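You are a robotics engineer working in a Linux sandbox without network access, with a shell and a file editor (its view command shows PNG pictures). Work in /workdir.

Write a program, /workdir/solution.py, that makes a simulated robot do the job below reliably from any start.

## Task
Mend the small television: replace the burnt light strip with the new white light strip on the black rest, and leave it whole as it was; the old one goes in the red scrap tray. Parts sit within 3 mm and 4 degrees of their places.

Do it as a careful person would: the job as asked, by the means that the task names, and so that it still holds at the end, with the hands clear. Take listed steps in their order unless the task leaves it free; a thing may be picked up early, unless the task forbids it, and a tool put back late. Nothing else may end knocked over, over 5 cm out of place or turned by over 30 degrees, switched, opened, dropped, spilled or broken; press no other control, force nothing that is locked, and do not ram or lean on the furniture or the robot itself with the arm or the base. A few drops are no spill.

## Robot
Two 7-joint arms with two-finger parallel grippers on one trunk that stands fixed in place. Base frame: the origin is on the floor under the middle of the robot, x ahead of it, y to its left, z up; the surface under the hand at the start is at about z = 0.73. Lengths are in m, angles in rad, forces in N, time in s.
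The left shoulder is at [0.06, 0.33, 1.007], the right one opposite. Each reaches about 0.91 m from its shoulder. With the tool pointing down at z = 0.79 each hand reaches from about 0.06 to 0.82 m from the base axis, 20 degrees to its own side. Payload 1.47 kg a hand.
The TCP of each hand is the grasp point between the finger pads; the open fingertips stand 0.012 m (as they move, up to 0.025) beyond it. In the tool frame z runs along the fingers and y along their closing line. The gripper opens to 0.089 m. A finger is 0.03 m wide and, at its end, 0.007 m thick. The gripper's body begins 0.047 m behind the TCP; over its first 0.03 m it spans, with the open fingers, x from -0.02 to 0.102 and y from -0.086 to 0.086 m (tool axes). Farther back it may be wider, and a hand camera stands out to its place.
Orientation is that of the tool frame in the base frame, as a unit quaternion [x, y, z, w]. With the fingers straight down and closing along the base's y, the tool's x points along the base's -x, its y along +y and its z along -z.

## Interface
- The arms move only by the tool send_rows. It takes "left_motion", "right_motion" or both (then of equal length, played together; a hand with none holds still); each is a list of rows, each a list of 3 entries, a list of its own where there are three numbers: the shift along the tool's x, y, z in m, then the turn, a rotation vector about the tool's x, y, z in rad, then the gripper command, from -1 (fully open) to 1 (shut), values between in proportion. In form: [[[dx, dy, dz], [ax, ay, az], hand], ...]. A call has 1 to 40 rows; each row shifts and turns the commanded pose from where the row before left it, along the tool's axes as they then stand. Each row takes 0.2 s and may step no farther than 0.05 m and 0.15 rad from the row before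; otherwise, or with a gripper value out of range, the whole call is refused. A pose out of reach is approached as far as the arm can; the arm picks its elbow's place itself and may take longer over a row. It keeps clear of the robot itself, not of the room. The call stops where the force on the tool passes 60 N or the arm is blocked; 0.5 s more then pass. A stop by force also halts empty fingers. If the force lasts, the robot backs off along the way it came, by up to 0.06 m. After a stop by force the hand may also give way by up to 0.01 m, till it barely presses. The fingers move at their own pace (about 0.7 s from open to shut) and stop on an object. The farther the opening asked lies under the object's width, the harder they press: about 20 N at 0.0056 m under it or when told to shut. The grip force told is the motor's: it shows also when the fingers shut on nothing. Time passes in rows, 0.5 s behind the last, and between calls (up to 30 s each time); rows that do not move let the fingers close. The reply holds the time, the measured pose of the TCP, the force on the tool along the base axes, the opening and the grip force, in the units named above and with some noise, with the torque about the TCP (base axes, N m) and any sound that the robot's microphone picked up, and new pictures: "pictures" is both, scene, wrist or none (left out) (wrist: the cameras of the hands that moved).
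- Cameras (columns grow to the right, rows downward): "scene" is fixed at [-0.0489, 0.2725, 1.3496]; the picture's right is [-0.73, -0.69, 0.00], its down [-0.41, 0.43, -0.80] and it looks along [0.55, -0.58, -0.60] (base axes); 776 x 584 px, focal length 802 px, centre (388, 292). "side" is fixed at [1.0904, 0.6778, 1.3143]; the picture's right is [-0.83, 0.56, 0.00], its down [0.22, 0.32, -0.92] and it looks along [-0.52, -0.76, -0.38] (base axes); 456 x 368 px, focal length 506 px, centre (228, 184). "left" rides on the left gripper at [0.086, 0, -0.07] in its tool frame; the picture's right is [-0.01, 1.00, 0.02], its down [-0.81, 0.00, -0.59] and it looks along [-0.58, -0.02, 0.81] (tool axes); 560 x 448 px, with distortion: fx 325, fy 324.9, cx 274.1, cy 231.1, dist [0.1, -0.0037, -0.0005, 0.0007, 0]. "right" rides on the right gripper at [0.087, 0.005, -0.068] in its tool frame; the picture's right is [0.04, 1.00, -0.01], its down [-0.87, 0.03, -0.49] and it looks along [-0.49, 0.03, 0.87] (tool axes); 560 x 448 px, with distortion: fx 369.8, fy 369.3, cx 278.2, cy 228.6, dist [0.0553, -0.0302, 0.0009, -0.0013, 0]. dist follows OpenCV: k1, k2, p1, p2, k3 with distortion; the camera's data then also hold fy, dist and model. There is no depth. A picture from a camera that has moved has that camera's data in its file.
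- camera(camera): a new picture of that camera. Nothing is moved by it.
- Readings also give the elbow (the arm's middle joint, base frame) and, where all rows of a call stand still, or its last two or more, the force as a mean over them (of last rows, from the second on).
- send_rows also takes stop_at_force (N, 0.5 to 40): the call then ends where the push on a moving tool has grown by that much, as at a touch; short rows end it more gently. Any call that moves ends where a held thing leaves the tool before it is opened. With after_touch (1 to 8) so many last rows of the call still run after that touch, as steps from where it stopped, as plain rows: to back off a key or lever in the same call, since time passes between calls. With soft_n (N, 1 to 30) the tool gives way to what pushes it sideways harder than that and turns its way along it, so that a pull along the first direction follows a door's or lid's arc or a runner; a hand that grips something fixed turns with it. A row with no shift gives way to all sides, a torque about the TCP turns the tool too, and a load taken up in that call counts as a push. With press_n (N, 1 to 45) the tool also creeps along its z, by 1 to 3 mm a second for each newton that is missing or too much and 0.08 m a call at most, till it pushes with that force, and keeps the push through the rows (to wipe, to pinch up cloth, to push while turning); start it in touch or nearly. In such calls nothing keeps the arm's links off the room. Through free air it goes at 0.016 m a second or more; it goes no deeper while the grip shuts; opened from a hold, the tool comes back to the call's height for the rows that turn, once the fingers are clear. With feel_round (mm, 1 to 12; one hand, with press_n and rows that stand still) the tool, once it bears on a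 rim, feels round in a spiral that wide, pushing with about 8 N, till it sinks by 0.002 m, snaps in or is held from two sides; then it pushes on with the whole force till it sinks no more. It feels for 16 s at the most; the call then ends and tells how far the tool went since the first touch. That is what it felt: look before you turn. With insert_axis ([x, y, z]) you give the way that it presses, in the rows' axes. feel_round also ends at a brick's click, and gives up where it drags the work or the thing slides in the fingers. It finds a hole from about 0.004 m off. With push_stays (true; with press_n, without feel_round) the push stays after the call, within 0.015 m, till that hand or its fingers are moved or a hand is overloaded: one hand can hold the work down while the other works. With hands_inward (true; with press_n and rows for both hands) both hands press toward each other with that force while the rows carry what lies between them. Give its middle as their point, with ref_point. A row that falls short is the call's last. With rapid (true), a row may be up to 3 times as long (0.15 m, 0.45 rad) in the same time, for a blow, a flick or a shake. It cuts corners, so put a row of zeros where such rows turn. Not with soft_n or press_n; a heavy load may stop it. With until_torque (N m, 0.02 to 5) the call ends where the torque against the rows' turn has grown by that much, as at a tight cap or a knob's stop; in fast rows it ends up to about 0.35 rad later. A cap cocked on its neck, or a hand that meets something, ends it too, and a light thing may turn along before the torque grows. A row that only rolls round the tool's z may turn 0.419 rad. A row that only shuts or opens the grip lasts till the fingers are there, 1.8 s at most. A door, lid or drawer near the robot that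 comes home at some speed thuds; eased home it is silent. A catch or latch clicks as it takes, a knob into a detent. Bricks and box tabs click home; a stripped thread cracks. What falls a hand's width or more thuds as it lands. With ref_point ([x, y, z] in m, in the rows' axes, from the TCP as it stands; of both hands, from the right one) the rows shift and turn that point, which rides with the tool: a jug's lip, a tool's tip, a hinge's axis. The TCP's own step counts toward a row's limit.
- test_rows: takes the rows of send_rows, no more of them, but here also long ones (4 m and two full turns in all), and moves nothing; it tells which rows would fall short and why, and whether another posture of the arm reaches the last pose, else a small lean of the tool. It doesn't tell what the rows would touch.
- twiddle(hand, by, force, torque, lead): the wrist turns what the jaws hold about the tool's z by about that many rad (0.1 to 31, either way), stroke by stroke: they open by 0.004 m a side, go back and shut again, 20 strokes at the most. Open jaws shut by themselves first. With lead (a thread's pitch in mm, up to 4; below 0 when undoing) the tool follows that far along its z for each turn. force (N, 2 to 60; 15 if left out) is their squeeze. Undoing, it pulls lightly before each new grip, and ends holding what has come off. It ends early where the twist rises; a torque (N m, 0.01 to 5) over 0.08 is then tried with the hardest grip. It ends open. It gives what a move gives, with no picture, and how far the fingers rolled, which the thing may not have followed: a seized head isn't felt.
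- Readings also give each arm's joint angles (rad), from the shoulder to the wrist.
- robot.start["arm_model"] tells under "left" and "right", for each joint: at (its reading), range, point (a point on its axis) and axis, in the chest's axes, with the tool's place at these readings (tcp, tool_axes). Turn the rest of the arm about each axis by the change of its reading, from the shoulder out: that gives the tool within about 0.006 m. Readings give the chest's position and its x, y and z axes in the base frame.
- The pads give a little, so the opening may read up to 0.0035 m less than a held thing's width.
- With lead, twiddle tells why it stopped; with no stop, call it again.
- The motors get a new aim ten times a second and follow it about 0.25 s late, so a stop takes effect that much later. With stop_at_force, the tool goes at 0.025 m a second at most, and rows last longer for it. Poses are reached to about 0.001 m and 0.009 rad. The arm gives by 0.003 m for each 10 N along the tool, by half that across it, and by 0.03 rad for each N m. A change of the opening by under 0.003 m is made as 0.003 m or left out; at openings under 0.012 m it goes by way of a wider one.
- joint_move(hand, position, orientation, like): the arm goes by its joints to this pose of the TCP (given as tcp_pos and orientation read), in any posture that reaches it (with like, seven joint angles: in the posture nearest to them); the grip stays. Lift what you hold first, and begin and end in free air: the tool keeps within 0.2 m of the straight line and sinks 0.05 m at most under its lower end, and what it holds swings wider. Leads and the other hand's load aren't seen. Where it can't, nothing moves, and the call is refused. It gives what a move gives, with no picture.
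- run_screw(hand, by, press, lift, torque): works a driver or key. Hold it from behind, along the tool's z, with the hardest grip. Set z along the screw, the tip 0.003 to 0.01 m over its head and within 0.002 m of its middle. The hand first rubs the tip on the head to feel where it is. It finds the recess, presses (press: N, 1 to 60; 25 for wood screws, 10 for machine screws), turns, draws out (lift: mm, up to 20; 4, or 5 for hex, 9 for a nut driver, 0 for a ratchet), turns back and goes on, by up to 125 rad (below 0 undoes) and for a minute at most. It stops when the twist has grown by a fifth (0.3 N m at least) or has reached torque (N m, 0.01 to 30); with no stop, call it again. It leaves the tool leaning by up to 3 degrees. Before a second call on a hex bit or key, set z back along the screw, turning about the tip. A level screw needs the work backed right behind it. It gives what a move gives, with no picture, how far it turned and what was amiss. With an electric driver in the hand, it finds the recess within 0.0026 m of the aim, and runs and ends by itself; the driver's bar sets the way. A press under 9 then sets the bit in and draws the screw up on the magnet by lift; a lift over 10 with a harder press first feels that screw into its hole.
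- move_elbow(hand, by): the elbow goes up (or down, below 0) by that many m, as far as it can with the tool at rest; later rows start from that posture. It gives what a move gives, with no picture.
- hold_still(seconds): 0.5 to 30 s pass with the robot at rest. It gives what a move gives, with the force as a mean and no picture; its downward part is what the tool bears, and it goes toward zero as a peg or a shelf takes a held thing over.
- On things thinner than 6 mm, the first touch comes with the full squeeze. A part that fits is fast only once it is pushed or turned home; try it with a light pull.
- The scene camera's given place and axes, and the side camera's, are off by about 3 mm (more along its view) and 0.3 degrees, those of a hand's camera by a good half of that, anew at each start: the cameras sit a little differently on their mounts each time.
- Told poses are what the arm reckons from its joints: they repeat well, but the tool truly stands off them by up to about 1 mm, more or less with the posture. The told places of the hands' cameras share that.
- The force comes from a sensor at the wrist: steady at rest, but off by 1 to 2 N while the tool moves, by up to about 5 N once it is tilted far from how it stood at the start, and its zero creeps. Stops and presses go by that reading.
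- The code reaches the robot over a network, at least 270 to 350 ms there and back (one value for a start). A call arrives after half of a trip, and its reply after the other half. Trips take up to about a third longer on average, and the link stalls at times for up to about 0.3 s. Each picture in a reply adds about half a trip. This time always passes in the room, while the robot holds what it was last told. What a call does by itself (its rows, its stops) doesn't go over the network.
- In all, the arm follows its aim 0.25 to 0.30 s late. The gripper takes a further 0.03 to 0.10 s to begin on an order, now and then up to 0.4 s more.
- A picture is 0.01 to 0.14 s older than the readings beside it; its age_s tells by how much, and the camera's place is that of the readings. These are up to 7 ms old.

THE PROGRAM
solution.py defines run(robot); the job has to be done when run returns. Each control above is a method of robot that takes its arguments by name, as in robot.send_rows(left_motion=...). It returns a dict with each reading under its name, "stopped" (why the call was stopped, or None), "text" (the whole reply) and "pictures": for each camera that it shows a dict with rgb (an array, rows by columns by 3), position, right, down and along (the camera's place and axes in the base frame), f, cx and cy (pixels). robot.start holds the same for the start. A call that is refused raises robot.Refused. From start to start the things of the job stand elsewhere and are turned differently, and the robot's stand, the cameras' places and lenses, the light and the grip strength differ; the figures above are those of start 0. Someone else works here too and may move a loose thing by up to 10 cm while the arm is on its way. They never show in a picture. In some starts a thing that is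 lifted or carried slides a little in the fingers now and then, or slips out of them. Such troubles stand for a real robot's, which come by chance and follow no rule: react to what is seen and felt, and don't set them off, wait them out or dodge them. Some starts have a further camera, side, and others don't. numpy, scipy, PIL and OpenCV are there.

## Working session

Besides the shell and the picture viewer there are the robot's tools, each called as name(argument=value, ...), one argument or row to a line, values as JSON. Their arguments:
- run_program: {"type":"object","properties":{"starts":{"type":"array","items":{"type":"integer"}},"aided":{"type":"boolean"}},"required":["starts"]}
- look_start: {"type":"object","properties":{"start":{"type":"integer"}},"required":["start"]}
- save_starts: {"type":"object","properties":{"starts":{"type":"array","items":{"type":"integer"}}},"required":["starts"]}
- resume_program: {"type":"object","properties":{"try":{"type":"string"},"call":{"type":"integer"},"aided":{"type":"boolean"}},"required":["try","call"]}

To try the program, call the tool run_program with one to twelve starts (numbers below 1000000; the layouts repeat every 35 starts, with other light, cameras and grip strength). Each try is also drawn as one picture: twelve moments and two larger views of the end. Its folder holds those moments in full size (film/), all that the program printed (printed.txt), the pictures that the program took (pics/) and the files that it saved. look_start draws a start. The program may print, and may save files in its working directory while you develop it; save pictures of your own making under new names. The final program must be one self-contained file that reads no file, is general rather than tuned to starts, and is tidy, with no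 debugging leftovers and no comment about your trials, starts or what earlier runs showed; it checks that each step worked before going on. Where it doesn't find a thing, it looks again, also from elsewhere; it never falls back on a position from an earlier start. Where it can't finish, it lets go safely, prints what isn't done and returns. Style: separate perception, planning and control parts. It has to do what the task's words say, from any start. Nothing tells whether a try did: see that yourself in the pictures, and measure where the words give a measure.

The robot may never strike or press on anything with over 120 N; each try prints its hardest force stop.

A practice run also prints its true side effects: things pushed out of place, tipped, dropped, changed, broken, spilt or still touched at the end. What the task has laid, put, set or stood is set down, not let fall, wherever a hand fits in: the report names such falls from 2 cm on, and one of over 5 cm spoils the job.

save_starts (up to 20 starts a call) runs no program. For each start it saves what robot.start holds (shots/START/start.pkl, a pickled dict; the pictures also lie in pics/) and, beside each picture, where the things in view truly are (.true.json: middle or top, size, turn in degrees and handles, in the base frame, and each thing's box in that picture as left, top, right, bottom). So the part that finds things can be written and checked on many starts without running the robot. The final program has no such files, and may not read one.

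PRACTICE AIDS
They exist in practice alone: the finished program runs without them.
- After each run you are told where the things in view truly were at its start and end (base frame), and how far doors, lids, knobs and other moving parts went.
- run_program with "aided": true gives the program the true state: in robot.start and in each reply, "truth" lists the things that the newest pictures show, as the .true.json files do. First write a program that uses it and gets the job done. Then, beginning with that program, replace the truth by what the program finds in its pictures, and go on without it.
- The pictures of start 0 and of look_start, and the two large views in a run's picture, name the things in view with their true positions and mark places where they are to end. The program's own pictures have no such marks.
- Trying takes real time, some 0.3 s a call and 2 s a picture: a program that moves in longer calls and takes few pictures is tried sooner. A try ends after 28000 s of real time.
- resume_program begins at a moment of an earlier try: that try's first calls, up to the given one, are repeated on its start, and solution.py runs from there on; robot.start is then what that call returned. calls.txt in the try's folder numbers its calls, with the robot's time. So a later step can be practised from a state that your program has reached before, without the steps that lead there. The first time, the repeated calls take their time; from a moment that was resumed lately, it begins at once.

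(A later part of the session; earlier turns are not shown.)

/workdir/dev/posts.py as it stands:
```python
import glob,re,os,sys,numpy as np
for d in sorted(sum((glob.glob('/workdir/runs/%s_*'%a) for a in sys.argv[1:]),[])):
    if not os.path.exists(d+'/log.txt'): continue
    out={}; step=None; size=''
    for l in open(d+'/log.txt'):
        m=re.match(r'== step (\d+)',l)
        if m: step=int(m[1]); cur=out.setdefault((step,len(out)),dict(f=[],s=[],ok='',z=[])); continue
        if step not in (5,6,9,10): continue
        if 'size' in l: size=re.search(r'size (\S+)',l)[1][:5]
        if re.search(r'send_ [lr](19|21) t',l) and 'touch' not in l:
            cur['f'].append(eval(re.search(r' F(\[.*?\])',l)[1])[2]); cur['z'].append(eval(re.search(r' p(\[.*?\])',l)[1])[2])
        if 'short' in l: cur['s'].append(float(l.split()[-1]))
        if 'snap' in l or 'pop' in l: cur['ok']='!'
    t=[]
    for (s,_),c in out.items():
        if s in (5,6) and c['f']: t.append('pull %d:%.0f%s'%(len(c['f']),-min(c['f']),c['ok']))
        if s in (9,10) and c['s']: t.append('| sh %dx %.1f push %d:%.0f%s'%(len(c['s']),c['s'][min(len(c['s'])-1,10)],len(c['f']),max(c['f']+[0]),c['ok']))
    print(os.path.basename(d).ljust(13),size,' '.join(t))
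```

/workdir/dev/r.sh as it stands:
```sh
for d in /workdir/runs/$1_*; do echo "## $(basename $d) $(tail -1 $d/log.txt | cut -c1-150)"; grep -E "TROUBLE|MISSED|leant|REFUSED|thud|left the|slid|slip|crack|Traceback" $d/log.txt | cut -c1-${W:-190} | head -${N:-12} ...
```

run_program(
  starts=[732,734,724,710,52,61,68,76,89,110],
  aided=true,
)

```text
start 732: the program ran to its end; ended at 1008 s after 464 calls; force stops 0; side effects: none; picture: runs/065_start732/film.png
truly, at the start (base frame, m): small television case middle [0.6, -0.442, 0.757], turned -131.0 degrees; white light strip middle [0.546, -0.132, 0.755], turned 63.0 degrees; silver-framed screen middle [0.6, -0.442, 0.784], turned -131.0 degrees; scrap top [0.323, -0.48, 0.742], turned -123.0 degrees; red scrap tray middle [0.323, -0.48, 0.749], turned -123.0 degrees; black rest middle [0.552, -0.145, 0.744], turned -111.0 degrees
truly, at the end (base frame, m): small television case middle [0.653, -0.4, 0.757], turned -122.0 degrees; white light strip middle [0.621, -0.38, 0.754], turned 58.0 degrees; silver-framed screen middle [0.653, -0.4, 0.784], turned -122.0 degrees; burnt light strip middle [0.324, -0.481, 0.746], turned -123.0 degrees; scrap top [0.323, -0.48, 0.742], turned -123.0 degrees; red scrap tray middle [0.323, -0.48, 0.749], turned -123.0 degrees; black rest middle [0.552, -0.145, 0.744], turned -111.0 degrees
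Couldn't take off the screen: its catch doesn't let go.
Couldn't put back the diffuser: the diffuser doesn't show where the fingers took it.
Couldn't put back the diffuser: the diffuser doesn't show where the fingers took it.
Couldn't put back the diffuser: the case is nowhere to be seen.
Couldn't put back the diffuser: the case is nowhere to be seen.
Couldn't put back the diffuser: the case is nowhere to be seen.
Couldn't put back the diffuser: the case has been moved.
Couldn't put back the diffuser: the diffuser isn't between the fingers.
END call 464 t1008 cpu 87

start 734: the program ran to its end; ended at 1053 s after 501 calls; force stops 0; side effects: none; picture: runs/065_start734/film.png
truly, at the start (base frame, m): small television case middle [0.63, 0.034, 0.741], turned -77.0 degrees; white light strip middle [0.451, 0.074, 0.738], turned 101.0 degrees; silver-framed screen middle [0.63, 0.034, 0.77], turned -77.0 degrees; scrap top [0.545, -0.265, 0.725], turned -79.0 degrees; red scrap tray middle [0.545, -0.265, 0.732], turned -79.0 degrees; black rest middle [0.449, 0.063, 0.727], turned -73.0 degrees
truly, at the end (base frame, m): small television case middle [0.629, 0.035, 0.741], turned -77.0 degrees; white light strip middle [0.591, 0.026, 0.738], turned 102.0 degrees; silver-framed screen middle [0.629, 0.035, 0.77], turned -77.0 degrees; burnt light strip middle [0.545, -0.265, 0.73], turned -79.0 degrees; scrap top [0.546, -0.265, 0.725], turned -79.0 degrees; red scrap tray middle [0.546, -0.265, 0.732], turned -79.0 degrees
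Couldn't press on the first post: it slides in the fingers.
Couldn't press on the first post: it slides in the fingers.
Couldn't put back the diffuser: the diffuser isn't between the fingers.
Couldn't put back the diffuser: the right hand has no free way.
Couldn't put back the diffuser: the diffuser isn't between the fingers.
END call 501 t1053 cpu 48

start 724: the program ran to its end; ended at 724 s after 337 calls; force stops 0; side effects: none; picture: runs/065_start724/film.png
truly, at the start (base frame, m): small television case middle [0.695, 0.184, 0.744], turned -57.0 degrees; white light strip middle [0.518, 0.103, 0.739], turned 142.0 degrees; silver-framed screen middle [0.695, 0.184, 0.771], turned -57.0 degrees; scrap top [0.695, -0.105, 0.73], turned -64.0 degrees; red scrap tray middle [0.695, -0.105, 0.737], turned -64.0 degrees; black rest middle [0.529, 0.118, 0.732], turned -49.0 degrees
truly, at the end (base frame, m): small television case middle [0.694, 0.186, 0.744], turned -57.0 degrees; white light strip middle [0.663, 0.166, 0.742], turned 124.0 degrees; silver-framed screen middle [0.694, 0.186, 0.771], turned -57.0 degrees; burnt light strip middle [0.696, -0.103, 0.734], turned -64.0 degrees; scrap top [0.696, -0.106, 0.73], turned -64.0 degrees
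Couldn't find the television: it can't be measured from here.
Couldn't put back the screen: the screen doesn't show where it should be.
END call 337 t724 cpu 36

start 710: the program ran to its end; ended at 618 s after 342 calls; force stops 0; side effects: none; picture: runs/065_start710/film.png
truly, at the start (base frame, m): small television case middle [0.658, -0.046, 0.742], turned -93.0 degrees; white light strip middle [0.463, 0.118, 0.739], turned 95.0 degrees; silver-framed screen middle [0.658, -0.046, 0.77], turned -93.0 degrees; scrap top [0.478, -0.214, 0.726], turned -85.0 degrees; red scrap tray middle [0.478, -0.214, 0.733], turned -85.0 degrees; black rest middle [0.466, 0.134, 0.728], turned -93.0 degrees
truly, at the end (base frame, m): small television case middle [0.659, -0.049, 0.742], turned -93.0 degrees; white light strip middle [0.699, -0.05, 0.739], turned 87.0 degrees; silver-framed screen middle [0.659, -0.049, 0.77], turned -93.0 degrees; burnt light strip middle [0.479, -0.217, 0.731], turned -85.0 degrees; scrap top [0.478, -0.214, 0.726], turned -85.0 degrees; red scrap tray middle [0.478, -0.214, 0.733], turned -85.0 degrees; black rest middle [0.466, 0.134, 0.728], turned -93.0 degrees
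Couldn't take off the screen: something lies where the screen is to go.
Couldn't put back the diffuser: the diffuser doesn't go into its seat.
END call 342 t618 cpu 33

start 52: the program ran to its end; ended at 563 s after 264 calls; force stops 0; side effects: none; picture: runs/065_start52/film.png
truly, at the start (base frame, m): small television case middle [0.692, -0.104, 0.758], turned -98.0 degrees; white light strip middle [0.522, 0.042, 0.753], turned 71.0 degrees; silver-framed screen middle [0.692, -0.104, 0.785], turned -98.0 degrees; scrap top [0.477, -0.319, 0.743], turned -98.0 degrees; black rest middle [0.533, 0.019, 0.745], turned -98.0 degrees; red scrap tray middle [0.477, -0.319, 0.75], turned -98.0 degrees
truly, at the end (base frame, m): small television case middle [0.692, -0.104, 0.758], turned -99.0 degrees; white light strip middle [0.729, -0.109, 0.755], turned 81.0 degrees; silver-framed screen middle [0.692, -0.104, 0.785], turned -98.0 degrees; burnt light strip middle [0.477, -0.319, 0.747], turned -98.0 degrees; scrap top [0.477, -0.319, 0.743], turned -98.0 degrees; red scrap tray middle [0.477, -0.319, 0.75], turned -98.0 degrees
END call 264 t563 cpu 26

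start 61: the program ran to its end; ended at 616 s after 310 calls; force stops 0; side effects: none; picture: runs/065_start61/film.png
truly, at the start (base frame, m): small television case middle [0.67, 0.106, 0.751], turned -77.0 degrees; white light strip middle [0.496, 0.153, 0.75], turned -56.0 degrees; silver-framed screen middle [0.67, 0.106, 0.778], turned -77.0 degrees; scrap top [0.598, -0.199, 0.737], turned -68.0 degrees; black rest middle [0.496, 0.153, 0.739], turned -56.0 degrees; red scrap tray middle [0.598, -0.199, 0.744], turned -68.0 degrees; backlight leaflet middle [0.849, 0.233, 0.863], turned -77.0 degrees
truly, at the end (base frame, m): small television case middle [0.672, 0.104, 0.751], turned -76.0 degrees; white light strip middle [0.637, 0.095, 0.749], turned -76.0 degrees; silver-framed screen middle [0.672, 0.104, 0.778], turned -76.0 degrees; burnt light strip middle [0.598, -0.198, 0.742], turned -68.0 degrees; scrap top [0.598, -0.199, 0.737], turned -68.0 degrees; red scrap tray middle [0.598, -0.199, 0.744], turned -68.0 degrees; black rest middle [0.496, 0.153, 0.739], turned -56.0 degrees
END call 310 t616 cpu 27

start 68: the program ran to its end; ended at 587 s after 280 calls; force stops 0; side effects: none; picture: runs/065_start68/film.png
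truly, at the start (base frame, m): small television case middle [0.533, -0.004, 0.746], turned -95.0 degrees; white light strip middle [0.367, 0.015, 0.743], turned -116.0 degrees; silver-framed screen middle [0.533, -0.004, 0.774], turned -95.0 degrees; scrap top [0.363, -0.286, 0.731], turned -85.0 degrees; black rest middle [0.367, 0.015, 0.733], turned -116.0 degrees; red scrap tray middle [0.363, -0.286, 0.738], turned -85.0 degrees; backlight leaflet middle [0.763, 0.038, 0.853], turned -99.0 degrees
truly, at the end (base frame, m): small television case middle [0.533, -0.006, 0.746], turned -94.0 degrees; white light strip middle [0.573, -0.009, 0.744], turned -94.0 degrees; silver-framed screen middle [0.533, -0.006, 0.774], turned -94.0 degrees; burnt light strip middle [0.365, -0.284, 0.736], turned -84.0 degrees; scrap top [0.364, -0.285, 0.731], turned -85.0 degrees; red scrap tray middle [0.364, -0.285, 0.738], turned -85.0 degrees; black rest middle [0.367, 0.015, 0.733], turned -116.0 degrees
END call 280 t587 cpu 27

start 76: the program ran to its end; ended at 503 s after 232 calls; force stops 0; side effects: none; picture: runs/065_start76/film.png
truly, at the start (base frame, m): small television case middle [0.487, 0.049, 0.742], turned -89.0 degrees; white light strip middle [0.334, 0.058, 0.738], turned -94.0 degrees; silver-framed screen middle [0.487, 0.049, 0.77], turned -89.0 degrees; scrap top [0.323, -0.28, 0.726], turned -101.0 degrees; red scrap tray middle [0.323, -0.28, 0.733], turned -101.0 degrees; black rest middle [0.334, 0.058, 0.728], turned -94.0 degrees; backlight leaflet middle [0.707, -0.035, 0.849], turned -86.0 degrees
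truly, at the end (base frame, m): small television case middle [0.489, 0.047, 0.742], turned -89.0 degrees; white light strip middle [0.45, 0.046, 0.739], turned -89.0 degrees; silver-framed screen middle [0.489, 0.047, 0.77], turned -89.0 degrees; burnt light strip middle [0.323, -0.282, 0.731], turned -101.0 degrees; scrap top [0.323, -0.281, 0.726], turned -101.0 degrees; red scrap tray middle [0.323, -0.281, 0.733], turned -101.0 degrees
END call 232 t502 cpu 29

start 89: the program ran to its end; ended at 582 s after 286 calls; force stops 0; side effects: none; picture: runs/065_start89/film.png
truly, at the start (base frame, m): small television case middle [0.678, 0.132, 0.759], turned -72.0 degrees; white light strip middle [0.464, 0.151, 0.756], turned 112.0 degrees; silver-framed screen middle [0.678, 0.132, 0.787], turned -72.0 degrees; scrap top [0.566, -0.189, 0.743], turned -83.0 degrees; red scrap tray middle [0.566, -0.189, 0.751], turned -83.0 degrees; black rest middle [0.48, 0.151, 0.745], turned -64.0 degrees
truly, at the end (base frame, m): small television case middle [0.683, 0.133, 0.759], turned -71.0 degrees; white light strip middle [0.646, 0.12, 0.756], turned 109.0 degrees; silver-framed screen middle [0.683, 0.133, 0.787], turned -71.0 degrees; burnt light strip middle [0.563, -0.191, 0.748], turned -77.0 degrees; scrap top [0.566, -0.189, 0.743], turned -83.0 degrees; red scrap tray middle [0.566, -0.189, 0.751], turned -83.0 degrees; black rest middle [0.48, 0.151, 0.745], turned -64.0 degrees
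Couldn't take off the screen: something lies where the screen is to go.
END call 286 t582 cpu 38

start 110: the program ran to its end; ended at 525 s after 247 calls; force stops 0; side effects: none; picture: runs/065_start110/film.png
truly, at the start (base frame, m): small television case middle [0.576, -0.046, 0.745], turned -103.0 degrees; white light strip middle [0.402, 0.085, 0.742], turned -121.0 degrees; silver-framed screen middle [0.576, -0.046, 0.774], turned -103.0 degrees; scrap top [0.338, -0.249, 0.73], turned -102.0 degrees; black rest middle [0.399, 0.061, 0.732], turned -106.0 degrees; red scrap tray middle [0.338, -0.249, 0.737], turned -102.0 degrees; backlight leaflet middle [0.822, -0.012, 0.85], turned -99.0 degrees
truly, at the end (base frame, m): small television case middle [0.575, -0.044, 0.745], turned -103.0 degrees; white light strip middle [0.614, -0.054, 0.743], turned -103.0 degrees; silver-framed screen middle [0.575, -0.044, 0.774], turned -103.0 degrees; burnt light strip middle [0.339, -0.248, 0.735], turned -101.0 degrees; scrap top [0.338, -0.249, 0.73], turned -102.0 degrees; red scrap tray middle [0.338, -0.249, 0.737], turned -102.0 degrees; black rest middle [0.399, 0.061, 0.732], turned -106.0 degrees
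END call 247 t525 cpu 27
```

```bash
cd /workdir && N=8 W=150 sh dev/r.sh 065 | grep -v "MISSED screen.* 0.79  \]" | cut -c1-260; python dev/posts.py 065
```

```text
## 065_start110 END call 247 t525 cpu 27
scr 34.7, scr 2.0, dif 2.1, pos 0.4, pos 0.2, bur 1.1, new 0.3, pos 5.2, pos 6.1, pos 6.7, pos 6.5, pos 6.0, dif 0.1, scr 1.7, 
## 065_start52 END call 264 t563 cpu 26
scr 31.2, scr -0.7, dif -1.1, pos 0.5, pos 0.1, bur -0.4, new 0.5, pos 5.6, pos 5.8, dif 0.7, scr 1.6, 
## 065_start61 END call 310 t616 cpu 27
scr 29.9, scr -0.3, dif -0.2, pos -0.3, pos 0.4, bur 0.5, new -0.7, pos 6.3, pos 6.6, pos 6.7, pos 6.2, pos 6.8, pos 6.8, pos 6.7, pos 6.8, pos 6.8, pos 6.5, pos 6.3, pos 6.8, pos 7.0, pos 6.7, pos 6.7, pos 6.9, pos 6.9, pos 7.2, pos 7.2, pos 7.3, pos 6.8, pos
## 065_start68 END call 280 t587 cpu 27
scr 35.1, scr 1.2, dif 1.1, pos 0.1, pos 0.2, bur 0.5, new -0.5, pos 5.7, pos 6.3, pos 6.7, pos 6.1, pos 6.2, pos 6.2, pos 6.9, pos 6.6, pos 6.9, pos 6.7, pos 6.3, pos 6.3, dif -0.1, scr 1.2, 
## 065_start710 END call 342 t618 cpu 33
     MISSED screen [ 0.6603 -0.0499  0.7802] [-3.1 -0.2 -0.4] size 1.0621 n50 0.50 moved [-0.8 -4.8  1. ] ERR [ 2.3 -4.  -5.2] -0.1
TROUBLE take off the screen -> something lies where the screen is to go
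TROUBLE put back the diffuser -> the diffuser doesn't go into its seat
scr 40.5, scr 13.1, scr 7.7, scr 6.4, dif 6.0, pos -0.5, pos 0.2, bur 4.1, new -0.5, pos 5.2, pos 5.1, dif 7.7, dif 8.1, dif 7.8, dif 7.0, dif 6.8, dif 6.5, dif 6.5, dif 6.2, dif 8.8, dif 5.9, dif -2.4, dif 1.1, scr 1.8, 
## 065_start724 END call 337 t724 cpu 36
TROUBLE find the television -> it can't be measured from here
     MISSED new strip [0.55   0.0764 0.7372] [52.1 -5.  -4.7] size 0.9698 n457 0.58 moved [0.  0.  0.1] ERR [ 31.9 -26.2   1. ] 0.1
     MISSED screen [0.6906 0.1844 0.8302] [33.5  0.6  0.1] size 0.9698 n87 0.62 moved [-2.6  0.1  1.8] ERR [-2.2 -1.5  0.1] 0.5
     MISSED screen [0.7001 0.2061 0.7998] [33.9 -0.3  0.8] size 0.9698 n94 0.64 moved [-0.2 -0.6  1.4] ERR [  7.   20.3 -30.3] 0.9
     MISSED screen [0.6906 0.1844 0.8302] [33.5  0.6  0.1] size 0.9698 n87 0.62 moved [-2.6  0.1  1.8] ERR [-2.2 -1.5  0.1] 0.5
     MISSED screen [0.7001 0.2061 0.7998] [33.9 -0.3  0.8] size 0.9698 n94 0.64 moved [-0.2 -0.6  1.4] ERR [  7.   20.3 -30.3] 0.9
TROUBLE put back the screen -> the screen doesn't show where it should be
scr 37.8, scr 0.2, dif 0.6, pos -0.1, pos 0.1, bur 0.6, new -0.1, pos 6.6, pos 7.0, pos 6.7, pos 7.1, pos 6.7, pos 7.0, pos 6.5, pos 6.8, pos 7.1, pos 6.6, pos 6.7, pos 6.6, pos 6.8, pos 6.9, pos 6.4, pos 6.9, pos 7.0, pos 6.8, pos 6.7, pos 6.7, pos 6.4, pos 6
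## 065_start732 END call 464 t1008 cpu 87
  24 send_ l5 t56 p[0.6013, -0.2929, 0.7673] F[-1.85, 1.19, 1.71] w0.0000 q3=0.13 q7=-0.85 ['stopped in row 5 (right hand): the held thing left the to
TROUBLE take off the screen -> its catch doesn't let go
     MISSED diffuser [ 0.6022 -0.4445  0.8182] [-42.6   1.2   0.7] size 0.9869 n80 0.66 moved [3.2 3.1 0.8] ERR [1.4 0.4 5.8] 0.4
TROUBLE put back the diffuser -> the diffuser doesn't show where the fingers took it
     MISSED diffuser [ 0.5986 -0.4486  0.8135] [-43.3  -2.1  -0.2] size 0.9869 n57 0.38 moved [-0.7 -0.3 -3.2] ERR [ 0.4 -0.4 11.2] -0.3
TROUBLE put back the diffuser -> the diffuser doesn't show where the fingers took it
     MISSED case [ 0.5997 -0.4509  0.7796] [-41.2   0.    0. ] size 0.9869 n55 0.25 moved [ 0.1 -2.4  4. ] ERR [-53.3 -49.9   3.8] -9.2
scr 30.8, scr -0.2, dif -0.8, pos 0.1, pos 0.2, bur -1.1, new 0.5, pos 3.9, pos 5.1, dif 0.4, dif 2.8, dif -4.6, dif -1.4, scr -1.2, scr 0.3, 
## 065_start734 END call 501 t1053 cpu 48
     MISSED new strip [0.4513 0.0719 0.7369] [11.   0.2 -0.2] size 1.0499 n571 0.57 moved [-0.  0.  0.] ERR [ 0.3 -2.1  1.9] -0.0
     MISSED new strip [0.4496 0.0818 0.7358] [11.1  1.5 -2.2] size 1.0499 n112 0.39 moved [5.  1.5 1.6] ERR [-1.5  7.9  0.7] 0.1
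TROUBLE press on the first post -> it slides in the fingers
Couldn't press on the first post: it slides in the fingers.
TROUBLE press on the first post -> it slides in the fingers
Couldn't press on the first post: it slides in the fingers.
  378 send_ l17 t808 p[0.5168, 0.1229, 0.8197] F[-0.4, -0.3, -0.5] w0.0000 q3=0.16 q7=-0.18 ['stopped in row 11 (left hand): the held thing left the t
TROUBLE put back the diffuser -> the diffuser isn't between the fingers
scr 36.0, scr 1.9, dif 1.4, pos 0.0, pos 0.1, bur 1.9, new 0.1, pos 6.1, pos -2.7, pos 7.3, pos 7.5, pos 7.2, pos 7.2, pos 7.3, pos 8.1, pos 7.9, pos 7.3, pos 7.9, pos 7.0, pos -4.9, pos 7.2, pos 7.1, pos 7.1, pos 7.1, pos 7.3, pos 7.4, pos 7.3, pos 7.8, pos 7
## 065_start76 END call 232 t502 cpu 29
scr 35.7, scr 5.8, dif 3.0, pos -0.0, pos -0.1, bur 2.3, new 0.5, pos 5.4, pos 5.4, dif 0.9, scr 0.5, 
## 065_start89 END call 286 t582 cpu 38
TROUBLE take off the screen -> something lies where the screen is to go
     MISSED burnt strip [ 0.568  -0.1887  0.7441] [9.4 0.  0.1] size 1.0289 n36 0.58 moved [ 0.6 -0.7  2.1] ERR [ 5.   2.3 -1. ] -3.6
scr 36.9, scr 8.9, scr 4.5, scr 3.3, dif 3.2, pos 0.2, pos 0.4, bur 2.9, new 0.4, pos 7.7, pos 8.5, pos 8.0, pos 8.0, pos 9.4, pos 8.2, pos 9.4, pos 9.5, pos 9.1, pos 8.0, pos 8.2, pos 4.9, dif -2.0, scr -0.9, 
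065_start110  1.041 pull 1:-3! pull 1:-2! | sh 1x 5.2 push 6:10! | sh 4x 6.0 push 8:12!
065_start52   0.997 pull 2:5! pull 2:5! | sh 1x 5.6 push 7:10! | sh 1x 5.8 push 10:16!
065_start61   0.953 pull 2:4! pull 2:4! | sh 11x 6.3 push 9:17! | sh 11x 6.9 push 9:14!
065_start68   1.019 pull 3:4! pull 3:4! | sh 1x 5.7 push 7:11! | sh 11x 6.3 push 9:17!
065_start710  1.062 pull 1:-2! pull 1:-1! | sh 1x 5.2 push 3:4! | sh 1x 5.1 push 4:4!
065_start724  0.969 pull 2:5! pull 2:6! | sh 11x 6.7 push 11:17! | sh 11x 6.3 push 9:16!
065_start732  0.986 pull 1:-1! pull 1:-2! | sh 1x 3.9 push 2:1! | sh 1x 5.1 push 3:4!
065_start734  1.049 pull 2:5! pull 2:5! | sh 2x -2.7 push 12:14 | sh 11x -4.9 push 11:14 | sh 11x 7.0 push 3:8! | sh 11x 6.2 push 2:5!
065_start76   1.044 pull 1:-3! pull 1:-1! | sh 1x 5.4 push 4:6! | sh 1x 5.4 push 8:14!
065_start89   1.028 pull 1:-1! pull 1:-1! | sh 11x 8.2 push 5:8! | sh 1x 4.9 push 4:5!
```

```bash
cd /workdir && ls runs | tail -15 && wc -l src/*.py && ls runs/065_start732 | head -30 && grep -n "" runs/065_start732/log.txt | wc -l
```

```text
060_start734
061_start734
062_start734
063_start734
064_start734
065_start110
065_start52
065_start61
065_start68
065_start710
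065_start724
065_start732
065_start734
065_start76
065_start89
   149 src/10_geometry.py
   241 src/20_view.py
   246 src/30_parts.py
   253 src/35_finding.py
   514 src/40_planning.py
   121 src/50_control.py
   456 src/60_skills.py
   266 src/70_job.py
  2246 total
calls.txt
film
film.png
log.txt
pics
printed.txt
solution.py
state10_184.pkl
state11_200.pkl
state11_229.pkl
state11_256.pkl
state11_280.pkl
state11_304.pkl
state11_329.pkl
state11_341.pkl
state11_357.pkl
state12_396.pkl
state1_5.pkl
state2_36.pkl
state2_5.pkl
state3_83.pkl
state4_99.pkl
state5_102.pkl
state6_116.pkl
state7_129.pkl
state8_149.pkl
state9_169.pkl
v002.pkl
v004.pkl
v005.pkl
646
```

```bash
cd /workdir && cat src/70_job.py
```

```text
# =============================================================================
# The job
# =============================================================================

ATTEMPTS = 8    # at each step


class Repair(Worker):
    """Each step can be begun again from wherever a failed attempt has left the parts."""

    def __init__(self, robot):
        super().__init__(robot)
        self.survey = [View(picture, self.hands.tool(name), FULL_OPENING, self.hands.mount_errors[name])
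                       if name in HANDS else View(picture) for name, picture in robot.start["pictures"].items()]
        self.latched = True
        self.side = None    # of the burnt strip
        self.slides = 0     # of posts in the fingers while they were pressed on

    def steps(self):
        return [("find the television", self.find_set),
                ("find the new strip and the scrap tray", self.find_loose_parts),
                ("take off the screen", self.take_off_screen),
                ("take off the diffuser", self.take_off_diffuser),
                ("tell which strip is burnt", self.find_burnt_strip),
                ("pull the first post", functools.partial(self.pull_post, 1)),
                ("pull the second post", functools.partial(self.pull_post, -1)),
                ("put the burnt strip in the scrap tray", self.scrap_old_strip),
                ("fit the new strip", self.fit_new_strip),
                ("press on the first post", functools.partial(self.refit_post, 1)),
                ("press on the second post", functools.partial(self.refit_post, -1)),
                ("put back the diffuser", self.refit_diffuser),
                ("put back the screen", self.refit_screen)]

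    # --- Surveying ---

    def find_set(self):
        sightings = [spot_screen(view, shift(0.55, 0, 0.79), 0.6) for view in self.survey]
        if not any(sightings):
            self.look_round()
            raise Trouble("no camera shows it")
        rough = max(filter(None, sightings), key=lambda sighting: sighting.support * sighting.share)
        self.use(Bench(rough.pose, rough.growth), self.survey)
        hand, tool = self.choose_view(self.bench.screen.corners(margin=0.04))
        views = [self.look_from(hand, tool)]
        aside = self.planner.sidestep(hand, self.bench.screen.corners(margin=0.015))
        if aside is not None:
            views.append(self.look_from(hand, aside))
        exact = measure_screen(views, rough.pose) if aside is not None else None
        if exact is None or exact.share < 0.92 - 0.05 * len(self.planner.vain_eyes):    # a lamp's glare can spoil an edge
            self.survey = views + [self.look("scene")]
            self.planner.vain_eyes.append(views[0].eye)
            raise Trouble("it can't be measured from here")
        self.survey += views + [self.look("scene")]
        self.use(Bench(exact.pose, exact.growth), self.survey)

    def look_round(self):
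        """Begin the survey afresh, with both hands a little higher and turned."""
        for hand in HANDS:
            unwinding = np.sign(self.hands.joints(hand)[6]) * SIDE[hand]
            self.hands.move(hand, raised(self.hands.aims[hand], 0.02) @ turn(Z, 0.8 * unwinding))
        self.survey = [self.look(camera) for camera in ("scene", *HANDS)]

    def find_loose_parts(self):
        bench = self.bench
        for part, rest_height in ((bench.new_strip, 0.012), (bench.tray, 0.0)):
            near = raised(bench.on_table(part, bench.case.pose @ shift(-0.1)), rest_height)
            for views in ([view for view in self.survey if view.tool is not None], self.survey[:1]):
                if part.pose is None:
                    part.pose = self.scan(part, views, near, 0.4, leniency=0.05)
            if part.pose is None:
                self.locate(part)

    # --- Taking apart ---

    def take_off_screen(self):
        bench, screen = self.bench, self.bench.screen
        if self.latched:
            self.unlatch_screen()
        elif bench.diffuser.pose is not None:    # the screen may have dragged it along
            view = self.view_of(bench.diffuser.corners(margin=0.05))
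            view.hide(screen.corners(margin=0.01))
            self.track(bench.diffuser, view, radius=0.08)
        for side in (1, -1):
            if not self.planner.parking(screen):
                beside = bench.on_table(screen, bench.case.pose @ shift(-0.05, side * 0.3))
                self.survey.append(self.view_of(screen.corners(beside, margin=0.04)))
                self.use(bench, self.survey)
        _, _, place = self.pick(screen, lambda: self.planner.parking(screen))
        if overlap(screen.corners(), bench.case.corners()):
            self.latched = not self.lift_off()
            if self.latched:
                raise Trouble("its catch still holds")
            bench.put_in_set(bench.diffuser, shift(z=bench.diffuser.seat_height))
        self.set_down(place)

    def unlatch_screen(self):
        screen = self.bench.screen
        hand, _, prop, outward = required(self.planner.pry(), "the hands can't get at it")
        self.travel(OTHER[hand], screen.pose @ approach_to(prop, outward)[0], 0.0)
        _, _, prop, outward = self.pick(screen, self.planner.pry)
        self.latched = not self.pry(prop, outward)
        self.let_go()
        if self.latched:
            raise Trouble("its catch doesn't let go")

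    def take_off_diffuser(self):
        diffuser, screen = self.bench.diffuser, self.bench.screen
        if not overlap(diffuser.corners(), screen.corners()):
            self.inspect(screen)
        _, _, place = self.pick(diffuser, lambda: self.planner.parking(diffuser))
        self.set_down(place)

    def find_burnt_strip(self):
        bench, case = self.bench, self.bench.case
        view = self.inspect(case)
        redness = {side: bench.old_strip.shade([view], case.pose @ case.seat(side), REDNESS) for side in (-1, 1)}
        self.side = max(redness, key=redness.get)
        if not redness[self.side] > redness[-self.side] + 0.1:
            self.planner.vain_eyes.append(view.eye)
            raise Trouble("both strips look alike from here")
        bench.put_in_set(bench.old_strip, case.seat(self.side))
        bench.put_in_set(case.strip, case.seat(-self.side))
        for (side, end), post in bench.posts.items():
            bench.put_in_set(post, case.pin(side, end))

    def pull_post(self, end):
        case, post = self.bench.case, self.bench.posts[self.side, end]
        if tilt_of(post.pose) > 0.1:
            self.stand_up(post, case.pose @ case.lane(end))
        self.pick(post, lambda: self.planner.grip(post, case.pose @ case.lane(end)))
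        if not self.twist_off():
            raise Trouble("it doesn't come off")
        hand = self.set_down(case.pose @ case.lane(end))
        if not self.track(case, self.look(hand)):    # the twisting may have turned it
            self.inspect(case)
        self.bench.put_in_set(post, inverse(case.pose) @ post.pose)

    def scrap_old_strip(self):
        strip, tray = self.bench.old_strip, self.bench.tray

        def place():
            return facing(raised(tray.pose, -tray.depth - strip.bottom), strip.pose)

        if self.is_scrapped():
            return
        hand, _ = self.pick(strip, lambda: self.planner.grip(strip, place()))
        self.bench.case.filled_seats = (-self.side,)
        self.carry(place())
        view = self.look(hand)
        view.hide(strip.corners(margin=0.003))
        if not self.track(tray, view, partly=True):
            self.locate(tray)
        self.set_down(place())
        if not self.is_scrapped():
            raise Trouble("it doesn't lie in the tray")

    def is_scrapped(self):
        strip, tray = self.bench.old_strip, self.bench.tray
        self.inspect(tray)
        if strip not in self.bench.in_set:
            self.inspect(strip)
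        return tray.covers(strip.corners()) and strip.corners()[:, 2].max() < tray.pose[2, 3] + 0.003

    # --- Putting together ---

    def fit_new_strip(self):
        strip, case = self.bench.new_strip, self.bench.case
        seat = case.seat(self.side)
        strip.pose = facing(strip.pose, case.pose)
        self.inspect(case)
        hand, _ = self.pick(strip, lambda: self.planner.grip(strip, case.pose @ seat))
        strip.outline_shows = False
        with self.or_put_back():
            self.carry(case.pose @ seat)
            self.see_held(self.look(hand))
            self.insert(seat, case.pin_height, slack=0.0025, camera=hand)
        self.leave_in_seat(seat, hand)
        case.filled_seats = (-1, 1)

    def refit_post(self, end):
        """A post is worked on in the fingers. If the pads keep sliding, they only set it on and a fingertip does the rest."""
        case, post = self.bench.case, self.bench.posts[self.side, end]
        pin, pads_hold = case.pin(self.side, end), self.slides < 2
        if tilt_of(post.pose) > 0.1 or not post.covers((case.pose @ case.lane(end))[:3, 3]):
            self.pull_post(end)
        self.pick(post, lambda: self.planner.grip(post, case.pose @ pin))
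        with self.or_put_back():
            self.carry(case.pose @ pin)
            if not self.feel_in(pin, case.pin_height, slack=case.pin_height - 0.0012):
                self.lower(case.pose @ pin)    # a tight post resists from the very top of its pin
            clicked = self.twist_on(30.0 if pads_hold else 5.0)
            if pads_hold and not clicked:
                self.slides += 1
                raise Trouble("it slides in the fingers")
        self.release()
        if not clicked and not self.push_home(post, post.top * Z, 40.0):
            self.locate(post)
            raise Trouble("it doesn't click")
        self.bench.put_in_set(post, pin)

    def refit_diffuser(self):
        diffuser = self.bench.diffuser
        if not self.is_seated(diffuser, or_else=self.take_off_diffuser):
            self.refit_panel(diffuser, self.bench.case, diffuser.seat_height, slack=0.003)

    def refit_screen(self):
        screen, diffuser = self.bench.screen, self.bench.diffuser
        if not self.is_seated(screen, or_else=self.take_off_screen):
            self.refit_panel(screen, diffuser, screen.seat_height - diffuser.seat_height, slack=0.004)
        if not self.push_home(screen, -screen.depth * Z, 55.0):
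            self.take_off_screen()
            raise Trouble("it doesn't click")

    def is_seated(self, panel, or_else):
        """Whether a panel lies in its seat. If it lies amiss on the case, `or_else` is done."""
        case, seat = self.bench.case, shift(z=panel.seat_height)
        if overlap(panel.corners(), case.corners()):
            self.inspect(panel)
            if lies_at(panel, case.pose @ seat):
                self.bench.put_in_set(panel, seat)
                return True
            or_else()
        return False

    def refit_panel(self, panel, base, height, slack):
        """Lay a panel into its seat, at this height on a base. The other hand's camera sees first the base and then
        the held panel from one and the same pose, so that its errors drop out."""
        planned = raised(base.pose, height)
        hand, grip = required(self.planner.grip(panel, planned), f"no hand can get at the {panel.name}")
        self.travel(hand, raised(panel.pose @ grip, HOVER), open_width(panel))
        both = np.vstack([base.corners(margin=0.005), panel.corners(raised(planned, 0.025), margin=0.005)])
        carrying = self.planner.carry_room(hand, panel, grip, [planned, raised(planned, 0.03)])
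        watcher, lookout = self.choose_view(both, [OTHER[hand]], carrying)
        view = self.look_from(watcher, lookout)
        self.planner.vain_eyes.append(view.eye)    # should this attempt fail
        if not self.track(base, view):
            self.locate(base)
        place = raised(level(base.pose[:3, 3], yaw_of(base.pose)), height)
        if difference(place, planned)[0] > 0.012:
            raise Trouble(f"the {base.name} has been moved")
        seat = inverse(self.bench.case.pose) @ place
        self.pick(panel, lambda: self.planner.grip(panel, place, hands=[hand]))
        with self.or_put_back():
            self.carry(place)
            self.see_held(self.look_from(watcher, lookout))
            self.insert(seat, -panel.bottom - height, slack, watcher)
        self.leave_in_seat(seat, watcher)


def run(robot):
    repair = Repair(robot)
    steps = repair.steps()
    for index, (name, step) in enumerate(steps):
        repair.planner.forget_attempts()
        for _ in range(ATTEMPTS):
            try:
                step()
                break
            except (Trouble, robot.Refused) as trouble:
                print(f"Couldn't {name}: {trouble}.")
                repair.stand_back()
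        else:
            print("Not done:", "; ".join(name for name, _ in steps[index:]))
            return
    repair.stand_back()
```

```bash
cd /workdir && grep -n "STEP\|Couldn't" runs/065_start732/log.txt | head -60
```

```text
57:Couldn't take off the screen: its catch doesn't let go.
318:Couldn't put back the diffuser: the diffuser doesn't show where the fingers took it.
354:Couldn't put back the diffuser: the diffuser doesn't show where the fingers took it.
392:Couldn't put back the diffuser: the case is nowhere to be seen.
429:Couldn't put back the diffuser: the case is nowhere to be seen.
467:Couldn't put back the diffuser: the case is nowhere to be seen.
486:Couldn't put back the diffuser: the case has been moved.
510:Couldn't put back the diffuser: the diffuser isn't between the fingers.
```

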